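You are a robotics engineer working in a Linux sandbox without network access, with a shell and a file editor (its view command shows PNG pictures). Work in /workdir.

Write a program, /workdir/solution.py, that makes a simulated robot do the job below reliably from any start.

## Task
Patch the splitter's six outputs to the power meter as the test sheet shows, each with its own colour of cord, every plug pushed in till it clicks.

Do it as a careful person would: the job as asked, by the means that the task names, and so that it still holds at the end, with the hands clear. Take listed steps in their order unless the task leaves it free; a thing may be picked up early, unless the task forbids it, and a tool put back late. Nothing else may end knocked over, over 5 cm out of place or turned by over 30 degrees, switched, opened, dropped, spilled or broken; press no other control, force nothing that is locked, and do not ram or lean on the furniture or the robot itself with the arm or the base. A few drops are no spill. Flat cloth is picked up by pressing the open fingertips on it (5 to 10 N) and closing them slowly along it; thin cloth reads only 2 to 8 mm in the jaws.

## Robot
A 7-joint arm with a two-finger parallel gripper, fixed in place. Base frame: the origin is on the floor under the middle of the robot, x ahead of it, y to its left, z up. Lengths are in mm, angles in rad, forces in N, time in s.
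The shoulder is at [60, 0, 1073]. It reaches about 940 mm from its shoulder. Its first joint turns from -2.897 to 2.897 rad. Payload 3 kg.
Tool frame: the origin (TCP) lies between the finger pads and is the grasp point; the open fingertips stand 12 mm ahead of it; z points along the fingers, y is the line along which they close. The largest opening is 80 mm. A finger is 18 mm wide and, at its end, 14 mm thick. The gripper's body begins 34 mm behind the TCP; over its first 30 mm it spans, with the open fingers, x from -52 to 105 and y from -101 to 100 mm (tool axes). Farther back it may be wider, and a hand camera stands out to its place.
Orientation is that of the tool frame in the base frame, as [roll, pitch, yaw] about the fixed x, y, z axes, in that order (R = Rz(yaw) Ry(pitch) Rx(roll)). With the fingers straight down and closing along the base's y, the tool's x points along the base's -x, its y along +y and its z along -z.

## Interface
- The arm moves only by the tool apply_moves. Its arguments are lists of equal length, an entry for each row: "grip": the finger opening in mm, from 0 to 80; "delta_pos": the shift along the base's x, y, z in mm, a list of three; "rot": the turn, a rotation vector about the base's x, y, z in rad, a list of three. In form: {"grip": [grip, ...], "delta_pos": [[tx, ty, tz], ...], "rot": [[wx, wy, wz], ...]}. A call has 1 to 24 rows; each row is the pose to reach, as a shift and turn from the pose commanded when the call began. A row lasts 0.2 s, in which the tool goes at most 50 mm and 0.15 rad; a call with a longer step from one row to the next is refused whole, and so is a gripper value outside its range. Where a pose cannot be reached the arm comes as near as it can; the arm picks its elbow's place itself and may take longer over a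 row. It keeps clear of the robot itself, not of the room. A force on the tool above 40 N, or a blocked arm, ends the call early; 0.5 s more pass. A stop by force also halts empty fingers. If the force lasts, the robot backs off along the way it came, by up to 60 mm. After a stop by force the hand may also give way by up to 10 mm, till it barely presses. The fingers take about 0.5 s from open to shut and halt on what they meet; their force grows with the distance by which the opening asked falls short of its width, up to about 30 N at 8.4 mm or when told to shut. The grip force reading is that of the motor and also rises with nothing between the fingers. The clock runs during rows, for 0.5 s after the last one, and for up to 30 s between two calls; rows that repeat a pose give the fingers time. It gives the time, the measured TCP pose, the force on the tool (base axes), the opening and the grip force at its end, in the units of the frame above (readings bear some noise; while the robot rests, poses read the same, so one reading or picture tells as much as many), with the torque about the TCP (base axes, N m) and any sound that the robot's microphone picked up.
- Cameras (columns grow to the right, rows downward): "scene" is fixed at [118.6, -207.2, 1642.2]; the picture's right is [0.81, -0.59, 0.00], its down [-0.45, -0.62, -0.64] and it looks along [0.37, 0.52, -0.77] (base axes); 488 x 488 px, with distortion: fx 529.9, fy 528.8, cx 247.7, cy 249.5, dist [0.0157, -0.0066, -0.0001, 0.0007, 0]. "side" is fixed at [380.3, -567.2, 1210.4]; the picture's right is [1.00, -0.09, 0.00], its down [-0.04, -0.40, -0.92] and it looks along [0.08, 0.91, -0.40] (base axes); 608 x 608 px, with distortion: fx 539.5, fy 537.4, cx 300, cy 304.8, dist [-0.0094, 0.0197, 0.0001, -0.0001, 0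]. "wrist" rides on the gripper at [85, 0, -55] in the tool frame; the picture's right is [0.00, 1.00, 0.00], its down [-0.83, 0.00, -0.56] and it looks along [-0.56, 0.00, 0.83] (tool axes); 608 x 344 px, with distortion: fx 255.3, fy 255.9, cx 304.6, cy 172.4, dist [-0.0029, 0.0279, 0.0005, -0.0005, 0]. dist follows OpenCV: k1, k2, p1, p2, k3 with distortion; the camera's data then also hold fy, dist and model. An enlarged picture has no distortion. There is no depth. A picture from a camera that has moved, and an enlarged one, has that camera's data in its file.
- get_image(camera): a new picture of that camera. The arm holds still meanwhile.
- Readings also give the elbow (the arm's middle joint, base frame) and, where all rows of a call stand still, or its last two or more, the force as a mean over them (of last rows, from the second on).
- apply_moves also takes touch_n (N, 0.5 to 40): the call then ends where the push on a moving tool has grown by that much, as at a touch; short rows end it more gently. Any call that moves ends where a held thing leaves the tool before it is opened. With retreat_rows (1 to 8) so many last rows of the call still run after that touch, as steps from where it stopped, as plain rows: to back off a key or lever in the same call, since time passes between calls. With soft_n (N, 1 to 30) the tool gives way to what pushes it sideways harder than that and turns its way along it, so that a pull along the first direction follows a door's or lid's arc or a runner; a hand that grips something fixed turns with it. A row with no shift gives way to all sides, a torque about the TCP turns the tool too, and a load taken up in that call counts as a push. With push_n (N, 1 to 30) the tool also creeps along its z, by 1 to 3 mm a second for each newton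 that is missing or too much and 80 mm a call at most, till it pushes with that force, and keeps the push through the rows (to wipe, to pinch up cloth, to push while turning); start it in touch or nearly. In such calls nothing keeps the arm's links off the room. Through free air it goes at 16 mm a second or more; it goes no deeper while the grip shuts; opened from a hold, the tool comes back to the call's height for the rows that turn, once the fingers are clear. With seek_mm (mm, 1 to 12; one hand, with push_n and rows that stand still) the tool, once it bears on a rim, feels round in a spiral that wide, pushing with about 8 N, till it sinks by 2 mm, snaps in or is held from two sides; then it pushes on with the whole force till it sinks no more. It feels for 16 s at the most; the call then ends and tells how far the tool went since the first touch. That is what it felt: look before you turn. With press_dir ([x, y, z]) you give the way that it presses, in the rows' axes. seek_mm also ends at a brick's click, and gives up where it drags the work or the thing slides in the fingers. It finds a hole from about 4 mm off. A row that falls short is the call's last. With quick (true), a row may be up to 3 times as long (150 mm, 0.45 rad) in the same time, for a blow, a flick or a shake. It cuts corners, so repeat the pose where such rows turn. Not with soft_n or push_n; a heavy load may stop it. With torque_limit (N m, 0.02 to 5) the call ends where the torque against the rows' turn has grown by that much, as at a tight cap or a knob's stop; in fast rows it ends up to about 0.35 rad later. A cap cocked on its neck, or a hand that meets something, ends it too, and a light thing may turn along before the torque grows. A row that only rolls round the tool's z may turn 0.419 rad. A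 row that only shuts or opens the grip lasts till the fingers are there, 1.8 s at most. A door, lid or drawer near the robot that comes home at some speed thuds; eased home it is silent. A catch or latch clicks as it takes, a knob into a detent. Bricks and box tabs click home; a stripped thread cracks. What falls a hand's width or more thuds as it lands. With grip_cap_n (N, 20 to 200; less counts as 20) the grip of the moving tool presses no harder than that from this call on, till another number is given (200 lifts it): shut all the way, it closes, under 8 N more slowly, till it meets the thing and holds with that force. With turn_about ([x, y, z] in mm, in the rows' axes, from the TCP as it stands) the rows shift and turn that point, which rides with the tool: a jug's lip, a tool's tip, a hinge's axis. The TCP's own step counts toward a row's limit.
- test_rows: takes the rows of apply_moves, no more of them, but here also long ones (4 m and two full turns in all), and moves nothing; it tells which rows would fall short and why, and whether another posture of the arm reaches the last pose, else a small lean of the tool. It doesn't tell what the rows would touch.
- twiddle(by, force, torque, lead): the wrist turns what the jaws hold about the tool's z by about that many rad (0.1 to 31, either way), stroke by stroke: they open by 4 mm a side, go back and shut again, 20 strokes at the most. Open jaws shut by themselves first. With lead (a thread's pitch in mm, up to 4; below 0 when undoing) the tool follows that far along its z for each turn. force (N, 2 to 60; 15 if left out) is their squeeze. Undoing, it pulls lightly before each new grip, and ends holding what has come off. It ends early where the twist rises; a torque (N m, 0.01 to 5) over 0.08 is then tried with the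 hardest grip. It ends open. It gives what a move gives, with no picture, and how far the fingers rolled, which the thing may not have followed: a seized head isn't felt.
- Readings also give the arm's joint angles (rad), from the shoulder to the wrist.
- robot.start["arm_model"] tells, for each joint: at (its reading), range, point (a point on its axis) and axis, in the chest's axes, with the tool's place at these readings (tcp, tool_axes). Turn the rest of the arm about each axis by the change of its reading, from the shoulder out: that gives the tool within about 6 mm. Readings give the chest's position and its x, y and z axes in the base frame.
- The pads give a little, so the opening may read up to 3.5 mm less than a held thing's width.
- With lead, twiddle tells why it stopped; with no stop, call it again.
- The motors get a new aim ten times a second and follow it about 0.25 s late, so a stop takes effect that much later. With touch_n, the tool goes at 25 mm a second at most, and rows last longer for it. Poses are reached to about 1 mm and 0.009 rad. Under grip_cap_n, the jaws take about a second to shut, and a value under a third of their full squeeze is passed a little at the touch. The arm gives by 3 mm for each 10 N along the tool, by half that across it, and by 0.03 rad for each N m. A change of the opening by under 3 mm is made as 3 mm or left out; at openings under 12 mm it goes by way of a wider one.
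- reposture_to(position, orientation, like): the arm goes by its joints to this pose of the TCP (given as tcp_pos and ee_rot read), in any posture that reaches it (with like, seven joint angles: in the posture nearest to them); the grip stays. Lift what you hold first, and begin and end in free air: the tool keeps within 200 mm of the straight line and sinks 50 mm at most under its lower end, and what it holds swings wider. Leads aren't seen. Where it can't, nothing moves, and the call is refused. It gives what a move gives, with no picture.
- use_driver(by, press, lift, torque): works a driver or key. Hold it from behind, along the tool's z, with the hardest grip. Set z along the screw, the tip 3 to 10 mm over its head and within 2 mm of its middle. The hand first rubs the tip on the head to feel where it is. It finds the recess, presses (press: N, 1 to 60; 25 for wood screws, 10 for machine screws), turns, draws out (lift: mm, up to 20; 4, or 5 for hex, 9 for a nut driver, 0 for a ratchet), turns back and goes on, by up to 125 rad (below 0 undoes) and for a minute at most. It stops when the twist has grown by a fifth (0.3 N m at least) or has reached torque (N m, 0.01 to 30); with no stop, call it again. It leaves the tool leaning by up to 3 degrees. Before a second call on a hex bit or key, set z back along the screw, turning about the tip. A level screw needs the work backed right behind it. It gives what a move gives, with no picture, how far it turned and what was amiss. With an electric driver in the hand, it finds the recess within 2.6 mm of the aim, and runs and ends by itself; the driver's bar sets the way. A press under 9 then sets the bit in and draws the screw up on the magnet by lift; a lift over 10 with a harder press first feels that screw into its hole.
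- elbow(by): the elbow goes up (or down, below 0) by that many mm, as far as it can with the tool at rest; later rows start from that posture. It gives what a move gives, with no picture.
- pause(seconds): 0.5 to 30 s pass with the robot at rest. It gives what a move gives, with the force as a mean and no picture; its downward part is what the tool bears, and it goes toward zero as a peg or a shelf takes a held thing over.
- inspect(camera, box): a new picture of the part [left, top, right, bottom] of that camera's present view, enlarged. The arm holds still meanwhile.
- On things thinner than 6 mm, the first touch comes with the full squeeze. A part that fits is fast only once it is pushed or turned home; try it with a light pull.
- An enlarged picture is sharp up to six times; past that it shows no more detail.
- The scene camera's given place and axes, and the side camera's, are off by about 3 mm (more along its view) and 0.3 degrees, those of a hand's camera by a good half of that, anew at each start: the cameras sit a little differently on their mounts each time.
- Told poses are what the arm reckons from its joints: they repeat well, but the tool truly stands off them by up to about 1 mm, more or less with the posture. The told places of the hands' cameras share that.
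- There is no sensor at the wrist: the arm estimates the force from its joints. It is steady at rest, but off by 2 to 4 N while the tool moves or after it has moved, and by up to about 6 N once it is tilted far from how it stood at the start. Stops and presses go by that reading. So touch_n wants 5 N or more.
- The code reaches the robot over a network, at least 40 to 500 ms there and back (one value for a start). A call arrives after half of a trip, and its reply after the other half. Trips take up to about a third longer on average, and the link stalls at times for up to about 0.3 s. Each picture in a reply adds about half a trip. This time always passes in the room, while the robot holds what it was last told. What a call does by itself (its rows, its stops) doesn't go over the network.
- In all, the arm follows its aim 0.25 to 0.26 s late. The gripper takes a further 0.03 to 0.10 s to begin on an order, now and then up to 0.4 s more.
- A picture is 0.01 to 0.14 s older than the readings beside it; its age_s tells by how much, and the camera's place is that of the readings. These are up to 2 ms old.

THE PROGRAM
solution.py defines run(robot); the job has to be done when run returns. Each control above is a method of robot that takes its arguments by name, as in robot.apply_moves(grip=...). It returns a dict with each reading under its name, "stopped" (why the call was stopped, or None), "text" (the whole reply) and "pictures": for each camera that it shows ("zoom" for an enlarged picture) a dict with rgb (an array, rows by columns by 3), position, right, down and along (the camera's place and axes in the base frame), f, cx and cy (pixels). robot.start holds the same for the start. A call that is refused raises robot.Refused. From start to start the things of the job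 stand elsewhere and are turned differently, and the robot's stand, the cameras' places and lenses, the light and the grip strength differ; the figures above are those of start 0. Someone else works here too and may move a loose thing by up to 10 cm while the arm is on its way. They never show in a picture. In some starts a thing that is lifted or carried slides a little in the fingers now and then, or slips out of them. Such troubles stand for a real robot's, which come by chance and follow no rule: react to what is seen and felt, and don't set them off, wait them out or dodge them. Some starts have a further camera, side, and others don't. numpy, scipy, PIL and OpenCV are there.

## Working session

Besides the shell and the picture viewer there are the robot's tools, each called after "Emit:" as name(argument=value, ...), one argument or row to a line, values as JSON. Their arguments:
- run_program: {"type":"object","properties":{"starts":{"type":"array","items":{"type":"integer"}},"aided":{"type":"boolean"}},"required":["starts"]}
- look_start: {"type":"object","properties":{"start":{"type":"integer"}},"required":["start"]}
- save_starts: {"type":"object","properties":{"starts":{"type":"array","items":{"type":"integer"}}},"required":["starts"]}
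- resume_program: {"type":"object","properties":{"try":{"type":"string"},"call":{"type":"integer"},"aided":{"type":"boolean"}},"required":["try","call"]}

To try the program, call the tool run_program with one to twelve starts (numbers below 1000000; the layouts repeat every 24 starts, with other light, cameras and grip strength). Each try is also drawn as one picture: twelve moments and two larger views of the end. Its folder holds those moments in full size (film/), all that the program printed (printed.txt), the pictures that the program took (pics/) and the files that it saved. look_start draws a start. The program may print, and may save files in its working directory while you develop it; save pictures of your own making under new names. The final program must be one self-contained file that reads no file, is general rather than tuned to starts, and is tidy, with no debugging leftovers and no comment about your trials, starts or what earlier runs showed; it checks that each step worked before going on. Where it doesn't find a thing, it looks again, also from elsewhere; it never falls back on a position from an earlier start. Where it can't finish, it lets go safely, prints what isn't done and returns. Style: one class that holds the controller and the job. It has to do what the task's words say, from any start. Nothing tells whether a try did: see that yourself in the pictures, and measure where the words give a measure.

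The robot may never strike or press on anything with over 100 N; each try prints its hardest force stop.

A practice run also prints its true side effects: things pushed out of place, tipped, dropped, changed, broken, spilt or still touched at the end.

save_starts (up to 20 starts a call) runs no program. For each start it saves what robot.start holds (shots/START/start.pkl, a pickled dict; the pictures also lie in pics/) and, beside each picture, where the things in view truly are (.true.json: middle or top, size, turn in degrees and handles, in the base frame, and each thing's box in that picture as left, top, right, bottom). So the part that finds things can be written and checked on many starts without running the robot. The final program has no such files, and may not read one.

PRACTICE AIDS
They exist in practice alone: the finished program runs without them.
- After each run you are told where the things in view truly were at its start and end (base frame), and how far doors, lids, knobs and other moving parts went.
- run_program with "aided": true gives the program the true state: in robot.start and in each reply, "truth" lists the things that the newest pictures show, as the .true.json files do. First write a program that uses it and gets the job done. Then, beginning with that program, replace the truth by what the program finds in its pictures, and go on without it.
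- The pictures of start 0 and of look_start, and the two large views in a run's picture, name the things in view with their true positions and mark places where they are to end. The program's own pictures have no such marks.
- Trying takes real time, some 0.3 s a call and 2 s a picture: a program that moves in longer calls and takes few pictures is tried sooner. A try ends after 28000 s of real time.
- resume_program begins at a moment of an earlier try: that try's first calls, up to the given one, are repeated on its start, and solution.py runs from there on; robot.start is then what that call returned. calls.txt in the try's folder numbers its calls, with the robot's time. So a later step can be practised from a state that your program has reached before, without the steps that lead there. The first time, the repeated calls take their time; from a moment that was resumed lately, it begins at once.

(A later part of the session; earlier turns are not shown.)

```bash
cd /workdir; sed -n 1,520p main.py
```

```text
"""Patch the splitter's six outputs to the power meter as the test sheet shows.

Everything is seen with the wrist camera. The hand's attitude is a heading (the way the fingers
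lean, with the camera trailing) and a lean from the vertical. Units are mm, rad and N.
"""
from collections import Counter
from types import SimpleNamespace

import cv2
import numpy as np
from scipy.ndimage import map_coordinates, median_filter
from scipy.optimize import linear_sum_assignment, minimize
from scipy.spatial.transform import Rotation

UP = np.array([0.0, 0.0, 1.0])


class Patcher:
    # The splitter and the meter.
    BOX_WIDTH, BOX_DEPTH, BOX_HEIGHT = 260.0, 170.0, 111.0
    PITCH, SOCKET_HEIGHT, SOCKET_DEPTH = 38.0, 42.0, 7.7
    FOOT_ACROSS, FOOT_DEPTHS = 106.0, (24.0, 146.0)
    FREE_DEPTH = 125.0      # beside the boxes the table is bare this far behind their fronts
    PROUD_LIMIT = 15.0      # how far a box may stand ahead of its neighbour before the hand meets it
    NUDGE_LIMIT = 42.0      # how far a box's middle may be moved to make room

    # The cords: hue in degrees, its tolerance, and the chroma of a plug against the table.
    COLOURS = {'red': (3, 8, 0.70), 'orange': (23, 8, 0.80), 'brown': (24, 10, 0.33),
               'yellow': (44, 9, 0.62), 'green': (133, 25, 0.40), 'blue': (215, 25, 0.50)}
    PLUG_HALF_LENGTH, PLUG_AXIS, SEATED_LENGTH = 25.0, 4.0, 55.0
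    CORD_SPAN = 520.0
    SURE_LIKENESS = 0.86    # how well an outline has to match to be taken for a plug

    # The hand and the arm.
    LEAN = np.radians(27)   # the camera clears the table and the hand clears a box's upper edge
    CAMERA = np.array([85.0, 0.0, -55.0])
    CAMERA_PITCH = np.radians(34)
    PAD_EDGE, PAD_WIDTH = np.array([7.8, 0.0, 11.2]), 17.8
    STEEP, FACE_LEAN, RAKE_LEAN, DRAG_LEAN = np.radians((8, 15, 22, 30))
    OPENING = 20.0
    OVER_CORDS = 3.7        # fingertips this far above the table pass over a cord
    TRAVEL_HEIGHT, CARRY_HEIGHT = 140.0, 90.0
    STIFFNESS = 2.4
    SHOULDER = np.array([60.0, 0.0, 1073.0])
    WRIST_REACH = 700.0

    def __init__(self, robot):
        self.robot = robot
        self.grip = 80.0
        self.gains = None           # white balance
        self.mount = np.zeros(3)    # error of the camera's place, in the tool frame
        self.table = None
        self.boxes = []             # the splitter, then the meter
        self.sheet = {}             # colour -> (splitter socket, meter socket)
        self.loose = []             # plugs last seen lying on the table
        self.plugged = set()        # (colour, index of the box)
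        self.tries = Counter()      # (colour, index of the box, kind of step) -> how often it was taken
        self.rolled = set()         # (colour, index of the box) of plugs that lie on their side
        self.widths = [7.9]         # what the jaws read on plugs that went in
        self.misses = []            # places where a plug was sought in vain
        self.least_likeness = self.SURE_LIKENESS
        self.area = None            # outline of the table
        self.clicks = self.pops = 0
        self.chance = np.random.default_rng(0)
        self.hull = self.hand_points()
        self.note(robot.start)

    # ------------------------------------------------------------------ geometry

    @staticmethod
    def ahead(heading):
        return np.stack([np.cos(heading), np.sin(heading), np.zeros_like(heading)], -1)

    @staticmethod
    def right(heading):
        return np.stack([np.sin(heading), -np.cos(heading), np.zeros_like(heading)], -1)

    @staticmethod
    def wrap(angle, low=-np.pi):
        return (angle - low) % (2 * np.pi) + low

    @staticmethod
    def attitude(heading, lean):
        return Rotation.from_euler('xyz', [np.pi, lean, heading + np.pi])

    @staticmethod
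    def tip_drop(lean):
        """How far the fingers' lowest edge lies below the TCP."""
        return 12 * np.cos(lean) + 9 * abs(np.sin(lean))

    def azimuth(self, point):
        return np.arctan2(point[1] - self.SHOULDER[1], point[0] - self.SHOULDER[0])

    def radius(self, point):
        return np.linalg.norm((point - self.SHOULDER)[:2])

    def at_height(self, point, height):
        return np.array([point[0], point[1], self.table + height])

    def socket(self, box, index):
        return box.centre + self.right(box.heading) * self.PITCH * (index - 2.5)

    def socket_for(self, colour, end):
        return self.socket(self.boxes[end], self.sheet[colour][end])

    def on_box(self, box, points):
        """How far points lie behind a box's front and to the right of its middle."""
        return (points - box.centre) @ self.ahead(box.heading), (points - box.centre) @ self.right(box.heading)

    def nearest_box(self, point):
        return min(self.boxes, key=lambda box: np.linalg.norm(box.centre - point))

    def work_heading(self):
        return np.arctan2(*sum(self.ahead(box.heading) for box in self.boxes)[1::-1])

    def work_point(self, back, across):
        """A point of the table, that far in front of the boxes and to the right of their middle."""
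        heading = self.work_heading()
        middle = (self.boxes[0].centre + self.boxes[1].centre) / 2
        return self.at_height(middle - self.ahead(heading) * back + self.right(heading) * across, 0)

    @staticmethod
    def hand_points():
        """Points on the outline of the fingers, the hand, its camera and the wrist (tool frame)."""
        points = [(x, y * wide, z) for x in (-9, 9) for wide, z in ((24, 12), (30, -10), (36, -30))
                  for y in (-1, -0.5, 0, 0.5, 1)]
        for y in np.linspace(-101, 101, 15):
            taper = 7 if abs(y) > 95 else 0
            points += [(side * (x - taper), y, z) for side in (-1, 1)
                       for x, z in ((18, -34), (28, -60), (31, -100))]
        points += [(x, y, z) for y in (-15, 0, 15)
                   for x, z in ((-52, -43), (-52, -83), (45, -40), (67, -37), (89, -34), (106, -59))]
        for angle in np.linspace(0, 2 * np.pi, 12, endpoint=False):
            points += [(r * np.cos(angle), r * np.sin(angle), z) for r, z in ((48, -115), (100, -190))]
        return np.array(points, float)

    def box_gap(self, points):
        """Level distance of points from the boxes."""
        gaps = []
        for box in self.boxes:
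            depth, across = self.on_box(box, points)
            beside = abs(across) - self.BOX_WIDTH / 2
            gaps.append(np.where(beside > 0, np.hypot(beside, np.minimum(depth, 0)), -depth))
        return np.min(gaps, axis=0)

    def clearance(self, pos, heading, lean):
        """The least distance of the hand in that pose from the boxes, their plugs and what stands behind."""
        points = pos + self.attitude(heading, lean).apply(self.hull)
        height = points[:, 2] - self.table
        depth = (points - self.work_point(0, 0)) @ self.ahead(self.work_heading())
        gaps = [self.box_gap(points[height < self.BOX_HEIGHT + 3]), self.FREE_DEPTH - depth[height < 250]]
        low = points[height < self.SOCKET_HEIGHT + 10]
        for colour, end in self.plugged:
            depth, across = self.on_box(self.boxes[end], low)
            across = across - self.PITCH * (self.sheet[colour][end] - 2.5)
            gaps.append(np.hypot(across, np.minimum(depth + self.SEATED_LENGTH, 0)) - 8)
        return np.concatenate(gaps).min(initial=np.inf)

    def in_reach(self, pos, heading, lean):
        """Whether the wrist can stand where that pose needs it."""
        axis = self.attitude(heading, lean).apply(UP)
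        flange = pos - 207 * axis - self.SHOULDER
        wrist = np.hypot(flange @ axis, np.linalg.norm(np.cross(flange, axis)) - 88)
        turn = self.wrap(heading - self.azimuth(pos), np.radians(-125))
        return wrist < self.WRIST_REACH and self.radius(pos) > 220 and turn < np.radians(170)

    # ------------------------------------------------------------------ moving

    def listen(self, reply):
        """Count the latches that took and those that let go."""
        self.clicks += str(reply.get('heard')).count('snap')
        self.pops += str(reply.get('heard')).count('pop')
        if reply.get('heard') or reply.get('stopped'): print('      @', round(reply['time']), reply.get('heard'), str(reply.get('stopped'))[:70], np.round(reply.get('force', 0)).tolist())  # DBG
        return reply

    def note(self, reply):
        self.reply = self.listen(reply)
        self.pos = np.array(reply['tcp_pos'], float)
        self.rot = Rotation.from_euler('xyz', reply['ee_rot'])
        self.force = np.array(reply['force'], float)
        _, left, along = self.rot.as_matrix().T
        self.heading = np.arctan2(-left[0], left[1])
        self.lean = np.arctan2(along @ self.ahead(self.heading), -along[2])

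    def rows(self, shifts, turns=None, **options):
        shifts = np.array(shifts, float)
        turns = np.zeros_like(shifts) if turns is None else np.array(turns)
        self.note(self.robot.apply_moves(grip=[self.grip] * len(shifts), delta_pos=shifts.tolist(),
                                         rot=turns.tolist(), **options))

    def turn_between(self, start, start_heading, end, end_heading):
        """The change of heading between two poses, the way round that the wrist allows."""
        low = np.radians(-160)
        swing = self.wrap(self.azimuth(end) - self.azimuth(start))
        return (swing + self.wrap(end_heading - self.azimuth(end), low)
                - self.wrap(start_heading - self.azimuth(start), low))

    def move(self, pos, heading=None, lean=None, step=45.0, **options):
        """Go in a straight line; tells whether the hand got there."""
        heading = self.heading if heading is None else heading
        lean = self.lean if lean is None else lean
        start, start_heading, start_lean = self.pos, self.heading, self.lean
        turn = self.turn_between(start, start_heading, pos, heading)
        askew = (self.rot * self.attitude(start_heading, start_lean).inv()).as_rotvec()
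        angle = np.hypot(turn, lean - start_lean) + np.linalg.norm(askew)
        count = int(max(np.linalg.norm(pos - start) / step, angle / 0.12)) + 1
        shares = np.append(np.arange(1, count + 1) / count, 1)
        for part in np.array_split(shares, (len(shares) + 19) // 20):
            places = start + np.outer(part, pos - start)
            turns = [(Rotation.from_rotvec((1 - share) * askew)
                      * self.attitude(start_heading + share * turn, start_lean + share * (lean - start_lean))
                      * self.rot.inv()).as_rotvec() for share in part]
            aim = Rotation.from_rotvec(turns[-1]) * self.rot
            self.rows(places - self.pos, turns, **options)
            if (self.reply['stopped'] or np.linalg.norm(places[-1] - self.pos) > 4
                    or (aim * self.rot.inv()).magnitude() > 0.02):
                return False
        return True

    def settle(self, pos, heading, lean, tolerance=0.6):
        """Go there and work off what is left of the error."""
        for _ in range(4):
            if not self.move(pos, heading, lean, step=25) and self.reply['stopped']:
                return False
            if np.abs(pos - self.pos).max() <= tolerance:
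                break
        return np.linalg.norm(pos - self.pos) < 2.5

    def creep(self, pos, heading=None, lean=None, force=8):
        """Move with care; eases back and gives up where something keeps resisting or a held thing is lost."""
        heading = self.heading if heading is None else heading
        lean = self.lean if lean is None else lean
        rest, way = self.force, (pos - self.pos) / max(np.linalg.norm(pos - self.pos), 1)
        for attempt in range(4):
            start = self.pos
            if self.move(pos, heading, lean, step=20, touch_n=force):
                return True
            if 'force' not in str(self.reply['stopped']):
                return False
            if ((rest - self.force) @ way > 5.5 or np.linalg.norm(self.force - rest) > 9
                    or (attempt and np.linalg.norm(self.pos - start) < 10)):
                break
        self.rows([-way * 4, -way * 6])
        return False

        self.grip = opening
        self.rows(np.zeros((3, 3)))
        return self.reply['grip_width']

    def rise(self):
        """Go straight up till the hand is above the boxes."""
        if self.table is not None and self.pos[2] < self.table + self.TRAVEL_HEIGHT - 5:
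            self.move(self.at_height(self.pos, self.TRAVEL_HEIGHT))

    def reposture(self, heading):
        """Unwind the arm above the middle of the work, ready for that heading."""
        self.rise()
        home = self.work_point(200, 0) + UP * 280
        home[:2] = self.SHOULDER[:2] + 430 * self.ahead(self.azimuth(home))[:2]
        self.move(home)
        turn = self.wrap(heading - self.azimuth(home), np.radians(-160))
        like = [self.azimuth(home) - 0.4 * turn, 0.3, 0.4 * turn, 2.2, 0.0, 0.7, -0.85 * turn]
        try:
            self.note(self.robot.reposture_to(position=home.tolist(), like=like, orientation=self.attitude(
                heading, np.radians(10)).as_euler('xyz').tolist()))
        except self.robot.Refused:
            pass

    def travel(self, pos, heading, lean):
        """Take the empty hand to a pose above the boxes."""
        self.rise()
        if self.move(pos, heading, lean) or self.move(pos, heading, lean):
            return True
        if len(self.boxes) < 2:
            return False
        self.reposture(heading)
        return self.move(pos, heading, lean)

    def can_follow(self, poses):
        """Whether the arm gets through these poses (position, heading, lean) from its posture."""
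        pos, heading, lean = self.pos, self.heading, self.lean
        shifts, turns = [], []
        for end, end_heading, end_lean in poses:
            turn = self.turn_between(pos, heading, end, end_heading)
            for share in (0.5, 1.0):
                shifts.append((pos + share * (end - pos) - self.pos).tolist())
                turns.append((self.attitude(heading + share * turn, lean + share * (end_lean - lean))
                              * self.rot.inv()).as_rotvec().tolist())
            pos, heading, lean = end, end_heading, end_lean
        answer = self.robot.test_rows(grip=[self.grip] * len(shifts), delta_pos=shifts, rot=turns)
        return 'would fall short' not in answer

    def come_over(self, pos, heading, lean, then=()):
        """Stand above a pose, in a posture that reaches it and the poses after it."""
        above = self.at_height(pos, self.TRAVEL_HEIGHT)
        path = [(pos, heading, lean), *then]
        if self.travel(above, heading, lean) and self.can_follow(path):
            return True
        self.reposture(heading)
        return self.move(above, heading, lean) and self.can_follow(path)

    def lower(self, point, heading, lean, lift=0.0):
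        """Bring the fingertips down on the table, or to that far above it; returns their height."""
        floor = self.at_height(point, self.tip_drop(lean))
        if self.clearance(floor, heading, lean) > 110:
            self.move(floor + UP * 18, heading, lean, step=30)
        elif not self.creep(floor + UP * 14, heading, lean, 7):
            return self.pos[2] - floor[2]
        self.settle(floor + UP * 12, heading, lean, 0.8)
        self.move(floor + UP * (lift or -5), heading, lean, step=2, touch_n=6 if lift else 5)
        height = self.pos[2] - floor[2]
        if not lift and self.reply['stopped'] and height < 1.5:
            self.table += 0.3 * height
        return height

    # ------------------------------------------------------------------ pictures

    def picture(self, box=None):
        """A white-balanced picture of the wrist camera, or of a part of its view, with its geometry."""
        if box is None:
            data = self.listen(self.robot.get_image(camera='wrist'))['pictures']['wrist']
        else:
            data = self.listen(self.robot.inspect(camera='wrist', box=[int(edge) for edge in box]))['pictures']['zoom']
        return self.develop(data)

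    def close_up(self, view, point, width):
        """An enlarged picture round a point of the present view; that many of its pixels wide."""
        half = np.array([width, width * 0.8]) / 2
        middle = np.clip(self.project(view, point), half, view.rgb.shape[1::-1] - half)
        return self.picture([*(middle - half), *(middle + half)])

    def develop(self, data):
        rgb = np.asarray(data['rgb'], np.float32)
        grey = rgb.mean(2)
        plain = (grey >= np.percentile(grey, 55)) & (np.ptp(rgb, axis=2) < 0.25 * grey) & (rgb.max(2) < 250)
        white = np.median(rgb[plain], axis=0) if plain.any() else np.full(3, grey.max())
        gains = white.mean() / white if self.gains is None else self.gains
        u, _, v = np.linalg.svd(np.array([data['right'], data['down'], data['along']], float))
        return SimpleNamespace(
            rgb=rgb * np.float32(gains * 180 / white.mean()), gains=gains, axes=u @ v,
            eye=np.array(data['position'], float) + self.rot.apply(self.mount),
            matrix=np.array([[data['f'], 0, data['cx']], [0, data.get('fy', data['f']), data['cy']], [0, 0, 1.0]]),
            dist=np.array(data.get('dist', np.zeros(5)), float))

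    @staticmethod
    def project(view, points):
        local = (points - view.eye) @ view.axes.T
        depth = np.maximum(local[..., 2], 1.0)
        x, y = local[..., 0] / depth, local[..., 1] / depth
        k1, k2, p1, p2, _ = view.dist
        square = np.minimum(x * x + y * y, 2.5)
        scale = 1 + k1 * square + k2 * square ** 2
        u = x * scale + 2 * p1 * x * y + p2 * (square + 2 * x * x)
        v = y * scale + 2 * p2 * x * y + p1 * (square + 2 * y * y)
        return np.stack([u, v], -1) * np.diag(view.matrix)[:2] + view.matrix[:2, 2]

    @staticmethod
    def rays(view, pixels):
        flat = cv2.undistortPoints(np.array(pixels, float).reshape(-1, 1, 2), view.matrix, view.dist)[:, 0]
        return np.c_[flat, np.ones(len(flat))] @ view.axes

    @staticmethod
    def sample(image, pixels):
        return map_coordinates(image, [pixels[..., 1], pixels[..., 0]], order=1)

    def rectify(self, view, image, origin, across, down, size):
        """Resample an image of the view on a plane grid of size (columns, rows)."""
        columns, rows = np.meshgrid(np.arange(size[0]), np.arange(size[1]))
        pixels = self.project(view, origin + columns[..., None] * across + rows[..., None] * down)
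        return cv2.remap(image, pixels.astype(np.float32), None, cv2.INTER_LINEAR)

    def colours_at(self, view, points):
        pixels = self.project(view, points)
        return np.stack([self.sample(view.rgb[..., channel], pixels) for channel in range(3)], -1)

    def aim_at(self, point, height, heading, opening=80.0):
        """Put the camera that far above a point, or as near as it gets, and take a picture."""
        reach = np.clip(self.radius(point) - 20, 270, 650)
        eye = self.SHOULDER + self.ahead(self.azimuth(point)) * reach
        eye[2] = point[2] + height
        lean = np.arctan2((point - eye) @ self.ahead(heading), height) - self.CAMERA_PITCH + np.radians(6)
        lean = max(lean, np.radians(-30))
        self.grip = opening
        self.travel(eye - self.attitude(heading, lean).apply(self.CAMERA), heading, lean)
        return self.picture()

    def calibrate_mount(self):
        """Find how the camera sits on its mount from how it sees the shut pads against the table."""
        self.aim_at(self.work_point(230, 0), 250, self.work_heading(), opening=0.0)
        view = self.picture([239, 214, 371, 289])
        edge = self.pos + self.rot.apply(self.PAD_EDGE)
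        across, down, along = view.axes
        grey = self.rectify(view, view.rgb.mean(2), edge - 15 * across - 5 * down, across / 10, down / 10, (301, 161))
        by_row, by_column = np.gradient(cv2.GaussianBlur(grey, (0, 0), 1.5))

        def peak(profile):
            weights = np.maximum(profile - 0.5 * profile.max(), 0)
            weights[abs(np.arange(len(profile)) - profile.argmax()) > 5] = 0
            return np.average(np.arange(len(profile)), weights=weights)

        top = peak(np.median(-by_row[:100, 100:200], axis=1))
        band = by_column[int(top) + 36:int(top) + 57].mean(0)
        left, right = peak(-band[:150]), 150 + peak(band[150:])
        sight = edge - view.eye + across * ((left + right) / 2 - 150) / 10 + down * (top - 50) / 10
        error = edge - sight * self.PAD_WIDTH / ((right - left) / 10) - view.eye
        print('pads', np.round([top, left, right], 1), 'mount', self.rot.inv().apply(error).round(2))  # DBG
        if np.linalg.norm(error) < 7:
            self.mount = self.rot.inv().apply(error)
            for box in self.boxes:
                box.centre = box.centre + self.attitude(box.heading, self.FACE_LEAN).apply(self.mount)
            self.table = np.mean([box.centre[2] for box in self.boxes]) - self.SOCKET_HEIGHT
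        print('table', round(self.table, 2))  # DBG

    # ------------------------------------------------------------------ the boxes

    @staticmethod
    def greenness(view):
        red, green, blue = view.rgb.transpose(2, 0, 1)
        return np.clip(green - np.maximum(red, blue), -3, 40)

    def fit_row(self, view, centre, heading):
        """Fit the six green socket frames to a picture, beginning at a guess."""
        across, up = (grid.ravel() for grid in np.meshgrid(np.arange(-14.5, 15), np.arange(-10.5, 11)))
        frame = ((abs(across) < 11) & (abs(up) < 5)) | ((abs(across) < 8) & (abs(up) < 7.5))
        frame &= (abs(across) > 5.5) | (abs(up) > 5)
        weights = np.tile(frame / frame.sum() - ~frame / (~frame).sum(), 6) / 6
        across = (across + self.PITCH * (np.arange(6)[:, None] - 2.5)).ravel()
        up = np.tile(up, 6)
        green = self.greenness(view)
        guess = np.append(centre, 100 * heading)
        scale = view.matrix[0, 0] / np.linalg.norm(centre - view.eye)

        def misfit(values):
            points = values[:3] + np.outer(across, self.right(values[3] / 100)) + np.outer(up, UP)
            return -weights @ self.sample(image, self.project(view, points))

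        for blur in (3.0, 0.6):
            image = cv2.GaussianBlur(green, (0, 0), max(blur * scale, 0.6))
            simplex = np.vstack([guess, guess + np.eye(4) * blur * 1.5])
            result = minimize(misfit, guess, method='Nelder-Mead',
                              options={'initial_simplex': simplex, 'xatol': 0.03, 'fatol': 0.003})
            guess = result.x
        box = SimpleNamespace(centre=guess[:3], heading=guess[3] / 100, score=-result.fun)
        between = np.array([self.socket(box, index + 0.5) for index in range(5)])
        box.light = np.median(self.sample(view.rgb.mean(2), self.project(view, between)))
        return box

    def find_rows(self, view):
        """Rows of six sockets in a picture; their pitch gives their distance."""
        green = self.greenness(view)
        spots = cv2.GaussianBlur(green, (0, 0), 2.5) - cv2.GaussianBlur(green, (0, 0), 6)
        rows, columns = np.nonzero(spots == cv2.dilate(spots, np.ones((7, 7), np.uint8)))
        strongest = np.argsort(-spots[rows, columns])[:150]
        rays = self.rays(view, np.c_[columns, rows][strongest])
        rays = rays[rays[:, 2] < -0.2]
        rays /= -rays[:, 2:]
        first, last = (index.ravel() for index in np.indices((len(rays), len(rays))))
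        span = rays[last] - rays[first]
        drop = 5 * self.PITCH / np.maximum(np.linalg.norm(span, axis=1), 1e-6)
        heading = np.arctan2(span[:, 0], -span[:, 1])
        centre = view.eye + (rays[first] + rays[last]) / 2 * drop[:, None]
        facing = np.sum((centre - view.eye) * self.ahead(heading), 1)
        keep = (drop > 120) & (drop < 650) & (facing > 0.25 * drop)
        if self.table is not None:
            keep &= abs(centre[:, 2] - self.table - self.SOCKET_HEIGHT) < 0.12 * drop
        centre, heading = centre[keep], heading[keep]
        stations = self.PITCH * np.arange(-3, 3.1, 0.5)[:, None] + np.outer(np.arange(13) % 2, [-6, 0, 6])
        points = centre[:, None, None] + stations[None, :, :, None] * self.right(heading)[:, None, None]
        level = self.sample(cv2.GaussianBlur(green, (0, 0), 1.2), self.project(view, points)).mean(2)
        contrast = np.sqrt(np.maximum(level[:, 1::2] - np.maximum(level[:, :-1:2], level[:, 2::2]), 0))
        score = contrast.mean(1) + np.sort(contrast, 1)[:, 1]
        found = []
        for index in np.argsort(-score)[:12]:
            if score[index] > 3.5 and all(self.rows_apart(view, centre[index], box.centre) for box in found):
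                found.append(self.fit_row(view, centre[index], heading[index]))
        return [box for box in found if box.score > 3]

    @staticmethod
    def rows_apart(view, one, other):
        """Whether two row centres lie on clearly different lines of sight."""
        one, other = one - view.eye, other - view.eye
        return np.linalg.norm(np.cross(one, other)) / np.linalg.norm(one) > 130

    def face_view(self, box):
        """A close picture of a box's front."""
        self.grip = 80.0
        self.travel(box.centre - self.ahead(box.heading) * 85 + UP * 100, box.heading, self.FACE_LEAN)
        return self.picture()

    def measure_box(self, guess):
        """Measure a box from close by; None if its sockets are not there."""
        view = self.face_view(guess)
        fits = [self.fit_row(view, box.centre, box.heading) for box in (guess, *self.find_rows(view))
                if np.linalg.norm(box.centre - guess.centre) < 150]
        box = max(fits, key=lambda fit: fit.score)
        box.view = view
        return box if box.score > 5 else None

    def remeasure(self, box):
        """Bring a box's place up to date; returns the picture of its front."""
        for shift in (0, 60, -60):
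            fit = self.measure_box(SimpleNamespace(
                centre=box.centre + self.right(box.heading) * shift + self.ahead(box.heading) * min(shift, 0),
                heading=box.heading))
            if fit is not None:
                box.centre, box.heading = fit.centre, fit.heading
                print('remeasured', box.centre.round(1), np.degrees(box.heading).round(1), round(fit.score, 1), 'moved', np.linalg.norm((self.box_middle(box) - box.origin)[:2]).round(1))  # DBG
                return fit.view
        raise RuntimeError('a box was lost from sight')

    def locate_boxes(self):
        """Look round from above for the two boxes, beginning where the scene camera points."""
        scene = self.robot.start['pictures']['scene']
        drop = scene['position'][2] - (self.SHOULDER[2] - 300)
        middle = self.azimuth(np.array(scene['position']) - np.array(scene['along']) * drop / scene['along'][2])
        found = []
        for offset, reach in ((0, 400), (0.35, 330), (-0.35, 330), (0, 500), (0.9, 400), (-0.9, 400)):
            start, swing = self.azimuth(self.pos), self.wrap(middle + offset - self.azimuth(self.pos))
            for share in np.linspace(0, 1, int(abs(swing) / 0.7) + 2)[1:]:
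```

```bash
cd /workdir; sed -n 520,1040p main.py
```

```text
            for share in np.linspace(0, 1, int(abs(swing) / 0.7) + 2)[1:]:
                azimuth = start + share * swing
                self.move(self.SHOULDER + self.ahead(azimuth) * reach + UP * 50, azimuth, 0.0)
            view = self.picture()
            if self.gains is None:
                self.gains = view.gains
            for guess in self.find_rows(view):
                if any(np.linalg.norm(guess.centre - box.centre) < 200 for box in found):
                    continue
                box = self.measure_box(guess)
                if box is not None and box.score > 7:
                    found.append(box)
                    self.table = np.mean([box.centre[2] for box in found]) - self.SOCKET_HEIGHT
            if len(found) >= 2:
                self.boxes = sorted(sorted(found, key=lambda box: -box.score)[:2], key=lambda box: box.light)
                for box in self.boxes:
                    box.origin = self.box_middle(box)
                    print('box', box.centre.round(1), np.degrees(box.heading).round(1), round(box.score, 1))  # DBG
                return
        raise RuntimeError('the splitter and the meter were not found')

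    def box_middle(self, box):
        return box.centre + self.ahead(box.heading) * self.BOX_DEPTH / 2

    def proudness(self, box, neighbour):
        """How far the neighbour stands ahead of a box's front, within the hand's width of its sockets."""
        front = neighbour.centre + np.outer(np.linspace(-0.5, 0.5, 66) * self.BOX_WIDTH,
                                            self.right(neighbour.heading)) - box.centre
        near = abs(front @ self.right(box.heading)) < 2.5 * self.PITCH + 106
        return np.max(-front[near] @ self.ahead(box.heading), initial=-np.inf)

    def plan_nudge(self, box, neighbour):
        """Where to push a box's front, and how far, to line it up with the least shift of its middle."""
        inward = np.sign((neighbour.centre - box.centre) @ self.right(box.heading))
        plans = []
        for across in inward * self.PITCH * np.arange(-1, 4):
            arm = self.right(box.heading) * across
            for push in np.arange(3.0, 70.0, 2.0):
                heading = box.heading + push * across / (134 ** 2 + across ** 2)
                moved = SimpleNamespace(heading=heading, centre=(
                    box.centre + arm + self.ahead(box.heading) * push - self.right(heading) * across))
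                shift = np.linalg.norm(self.box_middle(moved) - box.origin)
                proud = max(self.proudness(neighbour, moved), self.proudness(moved, neighbour))
                if shift < self.NUDGE_LIMIT:
                    plans.append((10 * max(proud - self.PROUD_LIMIT + 4, 0) + shift, across, push))
        return min(plans)[1:] if plans else None

    def make_room(self):
        """Ease a box back where it would keep the hand from its neighbour's inner sockets."""
        for _ in range(3):
            box, neighbour = max((self.boxes, self.boxes[::-1]), key=lambda pair: self.proudness(*pair[::-1]))
            proud = self.proudness(neighbour, box)
            plan = self.plan_nudge(box, neighbour) if proud > self.PROUD_LIMIT else None
            print('proud', round(proud, 1), plan)  # DBG
            if plan is None:
                return
            across, push = plan
            forward = self.ahead(box.heading)
            touch = box.centre + self.right(box.heading) * across - forward * 14 + UP * 22
            self.grip = 60.0
            if not self.come_over(touch - forward * 30, box.heading, self.LEAN):
                return
            self.move(touch - forward * 30)
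            self.move(touch + forward * 5, step=3, touch_n=5)
            self.move(self.pos + forward * (push + 7), step=2, touch_n=32)
            self.move(self.pos - forward * 40)
            box.centre = box.centre + forward * push / 2
            self.remeasure(box)

    # ------------------------------------------------------------------ the test sheet

    @staticmethod
    def against_paper(view):
        """A picture of the sheet, given against the white of its paper."""
        size = int(view.matrix[0, 0] / 26) * 2 + 1
        paper = cv2.morphologyEx(cv2.blur(view.rgb.min(2), (3, 3)), cv2.MORPH_CLOSE, np.ones((size, size), np.uint8))
        return view.rgb / np.maximum(paper, 60)[..., None]

    @staticmethod
    def find_bars(ink):
        """The left and right ends of the six bars in an upside-down mask of ink, top row first, or None."""
        for step, length in ((cv2.MORPH_CLOSE, 5), (cv2.MORPH_OPEN, 17)):
            ink = cv2.morphologyEx(np.uint8(ink), step, np.ones((1, length), np.uint8))
        _, labels, stats, centres = cv2.connectedComponentsWithStats(ink)
        width = stats[:, cv2.CC_STAT_WIDTH]
        wide = np.nonzero((width > 55) & (width < 150) & (stats[:, cv2.CC_STAT_HEIGHT] < 0.3 * width))[0]
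        for one in wide:
            stack = wide[(abs(centres[wide, 0] - centres[one, 0]) < 14) & (abs(width[wide] / width[one] - 1) < 0.2)]
            stack = stack[np.argsort(-centres[stack, 1])]
            for bars in (stack[first:first + 6] for first in range(len(stack) - 5)):
                pitch = -np.diff(centres[bars, 1])
                if np.ptp(pitch) < 0.5 * pitch.mean():
                    pixels = [np.argwhere(labels == bar)[:, ::-1] for bar in bars]
                    return np.array([[bar[abs(bar[:, 0] - end) < 4].mean(0)
                                      for end in (bar[:, 0].max(), bar[:, 0].min())] for bar in pixels])
        return None

    @staticmethod
    def glyph_likeness(ink, glyph):
        """How well a character matches somewhere in a patch of ink."""
        drawn = cv2.putText(np.zeros((160, 160), np.uint8), glyph, (20, 130), cv2.FONT_HERSHEY_SIMPLEX, 4, 255, 14)
        left, top, wide, high = cv2.boundingRect(drawn)
        drawn = drawn[top:top + high, left:left + wide].astype(np.float32)
        shapes = [cv2.resize(drawn, (round(height * stretch * wide / high), height), interpolation=cv2.INTER_AREA)
                  for height in (19, 21, 23, 25) for stretch in (0.8, 0.95, 1.1)]
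        return max(cv2.matchTemplate(ink, cv2.GaussianBlur(np.pad(shape, 3), (0, 0), 1), cv2.TM_CCOEFF_NORMED).max()
                   for shape in shapes)

    def decipher(self, image, bars):
        """Read each bar's colour, output and channel; None if one of them is unclear."""
        plan = np.float32([(end, 30 + 32 * row) for row in range(6) for end in (60, 230)])
        sheet = cv2.warpPerspective(image, cv2.findHomography(bars.reshape(-1, 2), plan)[0], (290, 220))
        rows = [sheet[10 + 32 * row:51 + 32 * row] for row in range(6)]
        labels = [row[12:29, 110:180].reshape(-1, 3) for row in rows]
        tints = self.tints(np.array([label[np.argsort(np.ptp(label, axis=1))[-350:]].mean(0) for label in labels]))
        scores = [np.transpose(list(tints.values()))]
        for glyphs, columns in (('123456', slice(8, 56)), ('ABCDEF', slice(236, 284))):
            scores.append(np.array([[self.glyph_likeness(1 - row[:, columns].mean(2), glyph) for glyph in glyphs]
                                    for row in rows]))
        picks = [linear_sum_assignment(-score)[1] for score in scores]
        if any(score[range(6), pick].min() < least for score, pick, least in zip(scores, picks, (0.2, 0.7, 0.75))):
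            return None
        return {list(tints)[colour]: (output, channel) for colour, output, channel in zip(*picks)}

    def read_sheet(self):
        """Read the sheet that stands behind the boxes, from as many places as it takes."""
        self.grip = 80.0
        for back, across, height in ((210, 0, 430), (150, 0, 400), (180, -70, 450), (180, 70, 380), (260, 0, 450)):
            self.travel(self.work_point(back, across) + UP * height, self.work_heading(), np.radians(40))
            image = self.against_paper(self.picture())
            for level in (0.8, 0.86, 0.73):
                bars = self.find_bars(image.min(2) < level)
                sheet = None if bars is None else self.decipher(image, bars)
                if sheet:
                    self.sheet = sheet
                    print('sheet:', ', '.join(f'{output + 1} {colour} {"ABCDEF"[channel]}'
                                              for colour, (output, channel) in sheet.items()))
                    return
        raise RuntimeError('the test sheet could not be read')

    # ------------------------------------------------------------------ cords on the table

    def tints(self, rgb):
        """How well each pixel, given against the table's white, matches each colour of cord."""
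        red, green, blue = np.moveaxis(rgb, -1, 0)
        hue = np.degrees(np.arctan2(0.866 * (green - blue), red - (green + blue) / 2))
        chroma = np.ptp(rgb, axis=-1)
        tints = {colour: np.minimum(chroma / full, 1) * np.exp(-0.5 * (((hue - mid + 180) % 360 - 180) / width) ** 2)
                 for colour, (mid, width, full) in self.COLOURS.items()}
        bright = np.clip((chroma / np.maximum(1.03 - rgb.min(-1), 0.05) - 0.62) / 0.25, 0, 1)
        tints['orange'] *= bright
        tints['brown'] *= 1 - bright
        return tints

    def open_view(self, view):
        """Mask of the picture that the fingers, the boxes and the seated plugs leave free."""
        half = self.reply['grip_width'] / 2
        solids = [self.pos + self.rot.apply([(x, side * (half + y), z) for x in (-12, 12) for y, z in (
            (-2, 14), (17, 14), (-2, -30), (30, -30))]) for side in (-1, 1)]
        for box in self.boxes:
            solids.append(np.array([self.at_height(
                box.centre + self.right(box.heading) * side * (self.BOX_WIDTH / 2 + 2) + self.ahead(box.heading) * deep,
                high) for side in (-1, 1) for deep in (-2, self.BOX_DEPTH) for high in (8, self.BOX_HEIGHT + 2)]))
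        for colour, end in self.plugged:
            heading = self.boxes[end].heading
            solids.append(np.array([
                self.socket_for(colour, end) + self.right(heading) * side - self.ahead(heading) * out + UP * high
                for side in (-8, 8) for out in (0, self.SEATED_LENGTH) for high in (-8, 7)]))
        mask = np.ones(view.rgb.shape[:2], np.uint8)
        for solid in solids:
            corners = np.clip(self.project(view, solid), -5000, 5000).astype(np.int32)
            cv2.fillConvexPoly(mask, cv2.convexHull(corners), 0)
        return mask.astype(np.float32)

    def chart(self, view, centre, half):
        """A plan of the table round a point, a pixel to the millimetre, sorted by colour of cord."""
        origin = self.at_height(centre - half, self.PLUG_AXIS)
        grid = (origin, np.eye(3)[0], np.eye(3)[1], (2 * half, 2 * half))
        seen = self.rectify(view, self.open_view(view), *grid) > 0.99
        rgb = cv2.GaussianBlur(self.rectify(view, view.rgb, *grid), (0, 0), 0.6)
        grey = np.where(seen, rgb.mean(2), 180)
        white = cv2.medianBlur(np.clip(grey * 0.8, 30, 255).astype(np.uint8), 35) / np.float32(0.8)
        rgb = np.where(seen[..., None], rgb / white[..., None], 1).astype(np.float32)
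        tints = self.tints(rgb)
        wires = np.max(list(tints.values()), axis=0) > 0.25
        return SimpleNamespace(origin=origin, eye=view.eye, rgb=rgb, seen=seen, white=white, tints=tints, wires=wires)

    def read_chart(self, chart, layer, points):
        return self.sample(layer.astype(np.float32, copy=False), (points - chart.origin)[..., :2])

    def match_plug(self, chart, colour, centre, heading):
        """Match a plug's coloured outline near a point; returns the likeness and the best centre."""
        forward, right = self.ahead(heading), self.right(heading)
        sight = (centre - chart.eye) / (chart.eye[2] - centre[2])
        slant = np.array([sight @ forward, sight @ right])
        template = np.zeros((4 * 23, 4 * 67), np.uint8)
        for outline, half_height in ((((-3, 4.5), (17, 4.5)), 4), (((-25, 2), (-3, 3.5)), 1), (((-40, 1.5), (-25, 1.5)), 0)):
            corners = [np.array([along + 35.5, side * wide + 11.5]) + level * half_height * slant
                       for along, wide in outline for side in (-1, 1) for level in (-1, 1)]
            cv2.fillConvexPoly(template, cv2.convexHull(np.round(np.array(corners) * 4 - 0.5).astype(np.int32)), 255)
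        template = cv2.GaussianBlur(cv2.resize(template, (67, 23), interpolation=cv2.INTER_AREA) / np.float32(255),
                                    (0, 0), 0.9)
        corner = centre - forward * 51 - right * 16 - chart.origin
        patch = cv2.warpAffine(chart.tints[colour], np.c_[forward[:2], right[:2], corner[:2]], (99, 33),
                               flags=cv2.INTER_LINEAR | cv2.WARP_INVERSE_MAP)
        likeness = np.nan_to_num(cv2.matchTemplate(patch, template, cv2.TM_CCOEFF_NORMED))
        row, column = np.unravel_index(likeness.argmax(), likeness.shape)
        return likeness[row, column], centre + forward * (column - 16) + right * (row - 5)

    def find_plugs(self, chart):
        """The plugs that lie in a chart."""
        plugs = []
        for colour, tint in chart.tints.items():
            solid = cv2.GaussianBlur(tint, (0, 0), 3.5)
            rows, columns = np.nonzero((solid > 0.4) & (solid == cv2.dilate(solid, np.ones((19, 19), np.uint8))))
            for index in np.argsort(-solid[rows, columns])[:14]:
                centre = chart.origin + [columns[index], rows[index], 0]
                heading = 0.0
                for turns in (np.arange(0, 360, 10), np.arange(-6, 7, 2), (-1, 0, 1)):
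                    fits = [(*self.match_plug(chart, colour, centre, heading + turn), heading + turn)
                            for turn in np.radians(turns)]
                    likeness, centre, heading = max(fits, key=lambda fit: fit[0])
                plug = SimpleNamespace(colour=colour, centre=centre, heading=self.wrap(heading), likeness=likeness,
                                       chart=chart)
                body = self.read_chart(chart, tint, self.patch(centre, heading, (0, 14), (0, 2))).mean()
                nose = self.read_chart(chart, tint, self.patch(centre, heading, (21, 26), (0, 2))).mean()
                around = self.patch(centre, heading, (-22, 26), (0, 7))
                if (likeness > 0.62 and body > 0.4 and nose < 0.6 * body
                        and self.read_chart(chart, chart.seen, around).mean() > 0.9
                        and self.read_chart(chart, chart.white, around).mean() > 90):
                    plugs.append(plug)
        return sorted(plugs, key=lambda plug: -plug.likeness)

    def patch(self, centre, heading, along, across):
        """Points a millimetre apart within a range along a line and a range on both sides of it."""
        sides = np.arange(across[0], across[1] + 0.5)
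        along, across = np.meshgrid(np.arange(along[0], along[1] + 0.5), np.append(-sides[::-1], sides))
        return centre + along[..., None] * self.ahead(heading) + across[..., None] * self.right(heading)
< truncated lines 239-291 >
...np.linalg.norm(plug.centre - other.centre) > 6 for other in self.loose)):
                self.loose.append(plug)
        return chart

    def survey(self):
        """Look over the table in front of the boxes till all loose plugs are found."""
        stations = [(170, across, 350, 0.0) for across in (-270, 0, 270)]
        stations += [(20, side * 380, 300, -side * 0.85) for side in (1, -1)]
        stations += [(back, across * side, 250, 0.4 * side) for back, side in ((90, 1), (260, -1))
                     for across in (-390, -130, 130, 390)]
        charts = []
        for back, across, height, turn in stations:
            if self.area is None and len(charts) == 3:
                self.outline_table(charts)
                self.loose = [plug for plug in self.loose if plug.likeness > 0.95 or self.table_margin(plug.centre) > -5]
            if self.area is not None and not self.missing():
                break
            charts.append(self.look(self.work_point(back, across), height, self.work_heading() + turn, height))
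        print('survey', round(self.reply['time']), 'missing', self.missing(), [(plug.colour, *plug.centre[:2].round().astype(int).tolist(), round(np.degrees(plug.heading)), round(float(plug.likeness), 2), round(self.table_margin(plug.centre))) for plug in self.loose])  # DBG

    def trace(self, chart, plug, length=400):
        """Follow a cord from its plug, also where it is hidden; gives its points every 5 mm."""
        tint = np.where(chart.seen, cv2.GaussianBlur(chart.tints[plug.colour], (0, 0), 0.8), 0.1)
        points = plug.centre - np.outer(np.arange(5, 26, 5), self.ahead(plug.heading))
        paths, headings, scores = points[None], np.full((1, 5), plug.heading), np.zeros(1)
        bends = np.radians(np.arange(-18, 19, 6))
        for _ in range(5, length // 5):
            heading = (headings[:, -1:] + bends).ravel()
            parent = np.repeat(np.arange(len(paths)), len(bends))
            point = paths[parent, -1] - 5 * self.ahead(heading)
            fresh = np.linalg.norm(paths[parent, :-4] - point[:, None], axis=2).min(1) > 6
            score = (scores[:, None] - 1.5 * bends ** 2).ravel() + self.read_chart(chart, tint, point) * fresh
            order = np.argsort(-score)
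            cells = np.round(np.c_[point[order, :2] / 1.5, heading[order] * 6])
            best = order[np.sort(np.unique(cells, axis=0, return_index=True)[1])[:250]]
            paths = np.concatenate([paths[parent[best]], point[best, None]], 1)
            headings, scores = np.c_[headings[parent[best]], heading[best]], score[best]
        seen = self.read_chart(chart, chart.seen, paths[0]) > 0.5
        found = seen & (self.read_chart(chart, tint, paths[0]) > 0.12)
        count = np.cumsum(2 * found - seen.astype(int))[::-1].argmax()
        smooth = np.convolve(np.pad(headings[0], (1, 2), mode='edge'), np.ones(4) / 4, 'valid')
        return [SimpleNamespace(distance=5.0 * (index + 1), point=paths[0, index], heading=smooth[index],
                                found=found[index]) for index in range(len(found) - count)]

    def examine(self, expected):
        """Look closely at a plug; returns it with its surroundings, or None if it is not there."""
        heading = self.work_heading()
        side = np.sign((expected.centre - self.work_point(0, 0)) @ self.right(heading))
        for back, turn in ((0, 0.0), (70, side * 0.5)):
            chart = self.look(expected.centre - self.ahead(heading) * back, 250, heading + turn, 280)
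            alike = [plug for plug in self.loose if plug.colour == expected.colour and plug.chart is chart
                     and np.linalg.norm(plug.centre - expected.centre) < 120]
            if alike:
                break
        else:
            alike = [plug for plug in self.loose if plug is expected and plug.chart and plug.likeness > 0.9]
        if not alike:
            print('not there', expected.colour, expected.centre.round(), round(float(expected.likeness), 2))  # DBG
            self.misses.append(expected.centre)
            self.forget(expected)
            return None
        plug = min(alike, key=lambda plug: np.linalg.norm(plug.centre - expected.centre))
        plug.cord = self.trace(plug.chart, plug)
        plug.others = self.foreign(plug.chart, plug)
        plug.key = plug.colour, self.destination(plug)
        return plug

    def forget(self, plug):
        self.loose = [other for other in self.loose if other is not plug]

    def expect_at(self, plug, point):
        """Note where a plug that was moved should lie now."""
        plug.centre, plug.likeness = self.at_height(point, self.PLUG_AXIS), 0.0

    def foreign(self, chart, plug):
        """The chart's cords and plugs, less this plug and its cord."""
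        own = np.zeros(chart.wires.shape, np.uint8)
        line = np.array([plug.centre] + [piece.point for piece in plug.cord])
        cv2.polylines(own, [np.round(line - chart.origin)[:, :2].astype(np.int32)], False, 1, 7)
        body = self.patch(plug.centre, plug.heading, (-18, 22), (0, 7)).reshape(-1, 3)
        cv2.fillConvexPoly(own, cv2.convexHull(np.round(body - chart.origin)[:, :2].astype(np.int32)), 1)
        return (chart.wires & (own == 0)).astype(np.float32)

    def destination(self, plug):
        """The index of the box that a plug is to go into."""
        ends = self.open_ends(plug.colour)
        mates = [other.centre for other in self.loose if other.colour == plug.colour and other is not plug]
        offset = plug.centre - (mates[0] if mates else self.work_point(0, 0))
        return ends[0] if len(ends) == 1 else int(offset @ (self.boxes[1].centre - self.boxes[0].centre) > 0)

    # ------------------------------------------------------------------ bringing a plug within reach

    def clutter(self, plug, centre, heading, along, across):
        """Area of other cords within a patch on each side of a line."""
        values = self.read_chart(plug.chart, plug.others, self.patch(centre, heading, along, across))
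        return values[:len(values) // 2].sum(), values[len(values) // 2:].sum()

    def meets_plug(self, plug, centre, heading, opening=OPENING):
        """Whether the fingers would come down on another plug."""
        for other in self.loose:
            offset = other.centre + np.outer(np.arange(-15, 26, 5), self.ahead(other.heading)) - centre
            along, across = offset @ self.ahead(heading), abs(offset @ self.right(heading))
            if other is not plug and np.any((along > -12) & (along < 16) & (across < opening / 2 + 19)):
                return True
        return False

    def accessible(self, point, heading, lean=LEAN, margin=5.0):
        pos = self.at_height(point, self.tip_drop(lean))
        return self.in_reach(pos, heading, lean) and self.clearance(pos, heading, lean) > margin

    def is_walled_in(self, plug):
        return self.clearance(self.at_height(plug.centre, self.tip_drop(self.LEAN)), plug.heading, self.LEAN) <= 5

    def is_crossed(self, plug, front=26):
        """Whether another cord runs over or under the plug, up to that far ahead of its centre."""
        return min(self.clutter(plug, plug.centre, plug.heading, (-12, front), (8, 12))) > 5

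    def is_crowded(self, plug):
        return sum(self.clutter(plug, plug.centre, plug.heading, (-10, 8), (8, 25))) > 6

    def may_go(self, plug, point, distance):
        """Whether the cord's place that far from the plug may be brought to a point."""
        spans = [np.linalg.norm(point - self.socket_for(colour, end))
                 for colour, end in self.plugged if colour == plug.colour]
        return distance + max(spans, default=0) < self.CORD_SPAN and self.table_margin(point) > 35

    def list_picks(self, plug):
        """The step that takes a plug straight to its socket, if the hand can get at it."""
        if not self.accessible(plug.centre, plug.heading):
            return []
        cost = 45 * (self.is_crossed(plug, 10) + self.meets_plug(plug, plug.centre, plug.heading))
        return [SimpleNamespace(kind='pick', act=self.plug_in, cost=cost + 150 * (plug.key in self.rolled),
                                distance=0.0, heading=plug.heading)]

    def list_body_holds(self, plug):
        """The ways to take a plug by its body for laying it elsewhere."""
        point, holds = plug.centre + self.ahead(plug.heading) * 3, []
        for flip, lean, cost in ((0, self.LEAN, 40), (0, self.STEEP, 50), (np.pi, self.LEAN, 70), (np.pi, self.STEEP, 70)):
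            if self.accessible(point, plug.heading + flip, lean, 4):
                cost += 60 * (self.is_crossed(plug, 10) + self.meets_plug(plug, point, plug.heading + flip))
                holds.append(SimpleNamespace(
                    kind='body', act=self.relay, cost=cost, distance=-3.0, point=point, along=plug.heading,
                    facing=plug.heading, heading=plug.heading + flip, flip=flip, lean=lean, opening=self.OPENING))
        return holds

    def cord_hold(self, plug, piece, skew, flip, lean):
        """A way to pinch a piece of a plug's cord, or None if the hand can't get there."""
        heading, opening = piece.heading + skew + flip, 16 + 9 * abs(np.tan(skew))
        point = piece.point + self.ahead(heading) * 2 * np.sin(lean)
        if not piece.found or not self.accessible(point, heading, lean, 4):
            return None
        wires = sum(self.clutter(plug, point, heading, (-8, 5), (3, opening / 2 + 15)))
        cost = (20 + piece.distance / 3 + 35 * skew ** 2 + min(6 * wires, 90) + 30 * bool(flip)
                + 100 * self.meets_plug(plug, point, heading, opening) + 10 * (lean != self.LEAN))
        return SimpleNamespace(kind='cord', act=self.relay, cost=cost, distance=piece.distance, point=point,
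                               along=piece.heading, facing=piece.heading, heading=heading, flip=flip, lean=lean,
                               opening=opening)

    def list_cord_holds(self, plug):
        """The ways to take a plug by its cord for laying it elsewhere."""
        holds = [self.cord_hold(plug, piece, skew, flip, lean) for piece in plug.cord[7:16] + plug.cord[16::2]
                 for skew in np.radians((0, 20, -20, 40, -40, 60, -60))
                 for flip in (0, np.pi) for lean in (self.LEAN, self.STEEP)]
        return [hold for hold in holds if hold]

    def list_rolls(self, plug):
        """The ways to hang a plug from its cord and lay it down sideways, which turns it on to its next face."""
        holds = [self.cord_hold(plug, piece, 0.0, flip, self.FACE_LEAN)
                 for piece in plug.cord[10:15] for flip in (0, np.pi) if plug.key in self.rolled]
        holds = [hold for hold in holds if hold]
        for hold in holds:
            hold.kind, hold.cost = 'roll', hold.cost - 60
            hold.flip = np.copysign(np.pi / 2, self.wrap(hold.heading - self.work_heading()))
            hold.facing = hold.heading - hold.flip
        return holds

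    def list_rakes(self, plug):
        """The places where the shut fingertips can be set down between a box and a walled-in plug's cord."""
        line = [SimpleNamespace(distance=-7.0, point=plug.centre + self.ahead(plug.heading) * 7)]
        line += [piece for piece in plug.cord if piece.found]
        points = np.array([piece.point for piece in line])
        widths = np.interp([piece.distance for piece in line], (0, 25), (4.5, 1.5))
        rakes = []
        for piece in line if self.is_walled_in(plug) else ():
            heading = self.nearest_box(piece.point).heading
            beside = abs((points - piece.point) @ self.right(heading)) < 17
            edge = np.max(((points - piece.point) @ self.ahead(heading) + widths)[beside])
            for gap, lean, cost in ((8, self.RAKE_LEAN, 15), (8, self.LEAN, 20), (5, self.LEAN, 30), (2.5, self.LEAN, 60)):
                point = piece.point + self.ahead(heading) * (edge + gap + 2.6)
                if edge < 25 and self.box_gap(point[None])[0] < 130 and self.accessible(point, heading, lean, 3):
                    cost += min(3 * sum(self.clutter(plug, point, heading, (-4, 8), (0, 14))), 50)
                    rakes.append(SimpleNamespace(kind='rake', act=self.rake, cost=cost + 0.4 * abs(piece.distance - 55),
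                                                 distance=piece.distance, point=point, heading=heading, lean=lean))
                    break
        return rakes

    def list_drags(self, plug):
        """The step that draws a walled-in plug from a box with the shut fingertips pressed on it."""
        heading = self.nearest_box(plug.centre).heading
        point = plug.centre + self.ahead(plug.heading) * 7 + self.ahead(heading) * 3.5
        pos = self.at_height(point, self.tip_drop(self.DRAG_LEAN) + 2 * self.PLUG_AXIS)
        if not (self.is_walled_in(plug) and self.in_reach(pos, heading, self.DRAG_LEAN)
                and self.clearance(pos, heading, self.DRAG_LEAN) > 2):
            return []
        return [SimpleNamespace(kind='drag', act=self.drag, cost=75, distance=0.0, point=pos, heading=heading)]

    def choose_spot(self, plug, hold):
        """Where to bring the hand so that a plug held close lies clear and within reach."""
        chart = plug.chart
        room = cv2.distanceTransform((chart.seen & (plug.others == 0)).astype(np.uint8), cv2.DIST_L2, 3)
        shifts = np.stack(np.meshgrid(np.arange(-200, 201, 10), np.arange(-200, 201, 10), 0), -1).reshape(-1, 3)
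        shifts = shifts[self.box_gap(plug.centre + shifts) > 100]
        length = np.linalg.norm(shifts, axis=1)
        spots = []
        for heading in self.work_heading() + np.radians(np.arange(-90, 91, 15)):
            outline = np.array([self.ahead(heading) * along + self.right(heading) * across
                                for along in (-14, -3, 8, 20, 30) for across in (-20, -10, 0, 10, 20)])
            free = self.read_chart(chart, room, (plug.centre + shifts)[:, None] + outline).min(1)
            costs = (length / 4 + np.maximum(shifts @ self.ahead(hold.along), 0) / 2 + 60 * (length < 35)
                     + 25 * abs(self.wrap(heading - hold.facing)) + 12 * np.maximum(12 - free, 0) + 100 * (free < 3))
            spots += [(cost, plug.centre + shift, heading) for cost, shift in zip(costs, shifts)]
        for _, centre, heading in sorted(spots, key=lambda spot: spot[0])[:6000]:
            hand = centre - self.ahead(heading) * hold.distance
            if (self.table_margin(centre) > 60 and 300 < self.radius(centre) < 790
                    and self.may_go(plug, hand, hold.distance) and self.accessible(centre, heading, margin=25)
                    and self.accessible(hand, heading + hold.flip, hold.lean, 10)):
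                return hand, heading + hold.flip
        return None

    def choose_tow(self, plug, hold):
        """Where to bring the hand so that a cord held far from its plug draws it out to the open table."""
```

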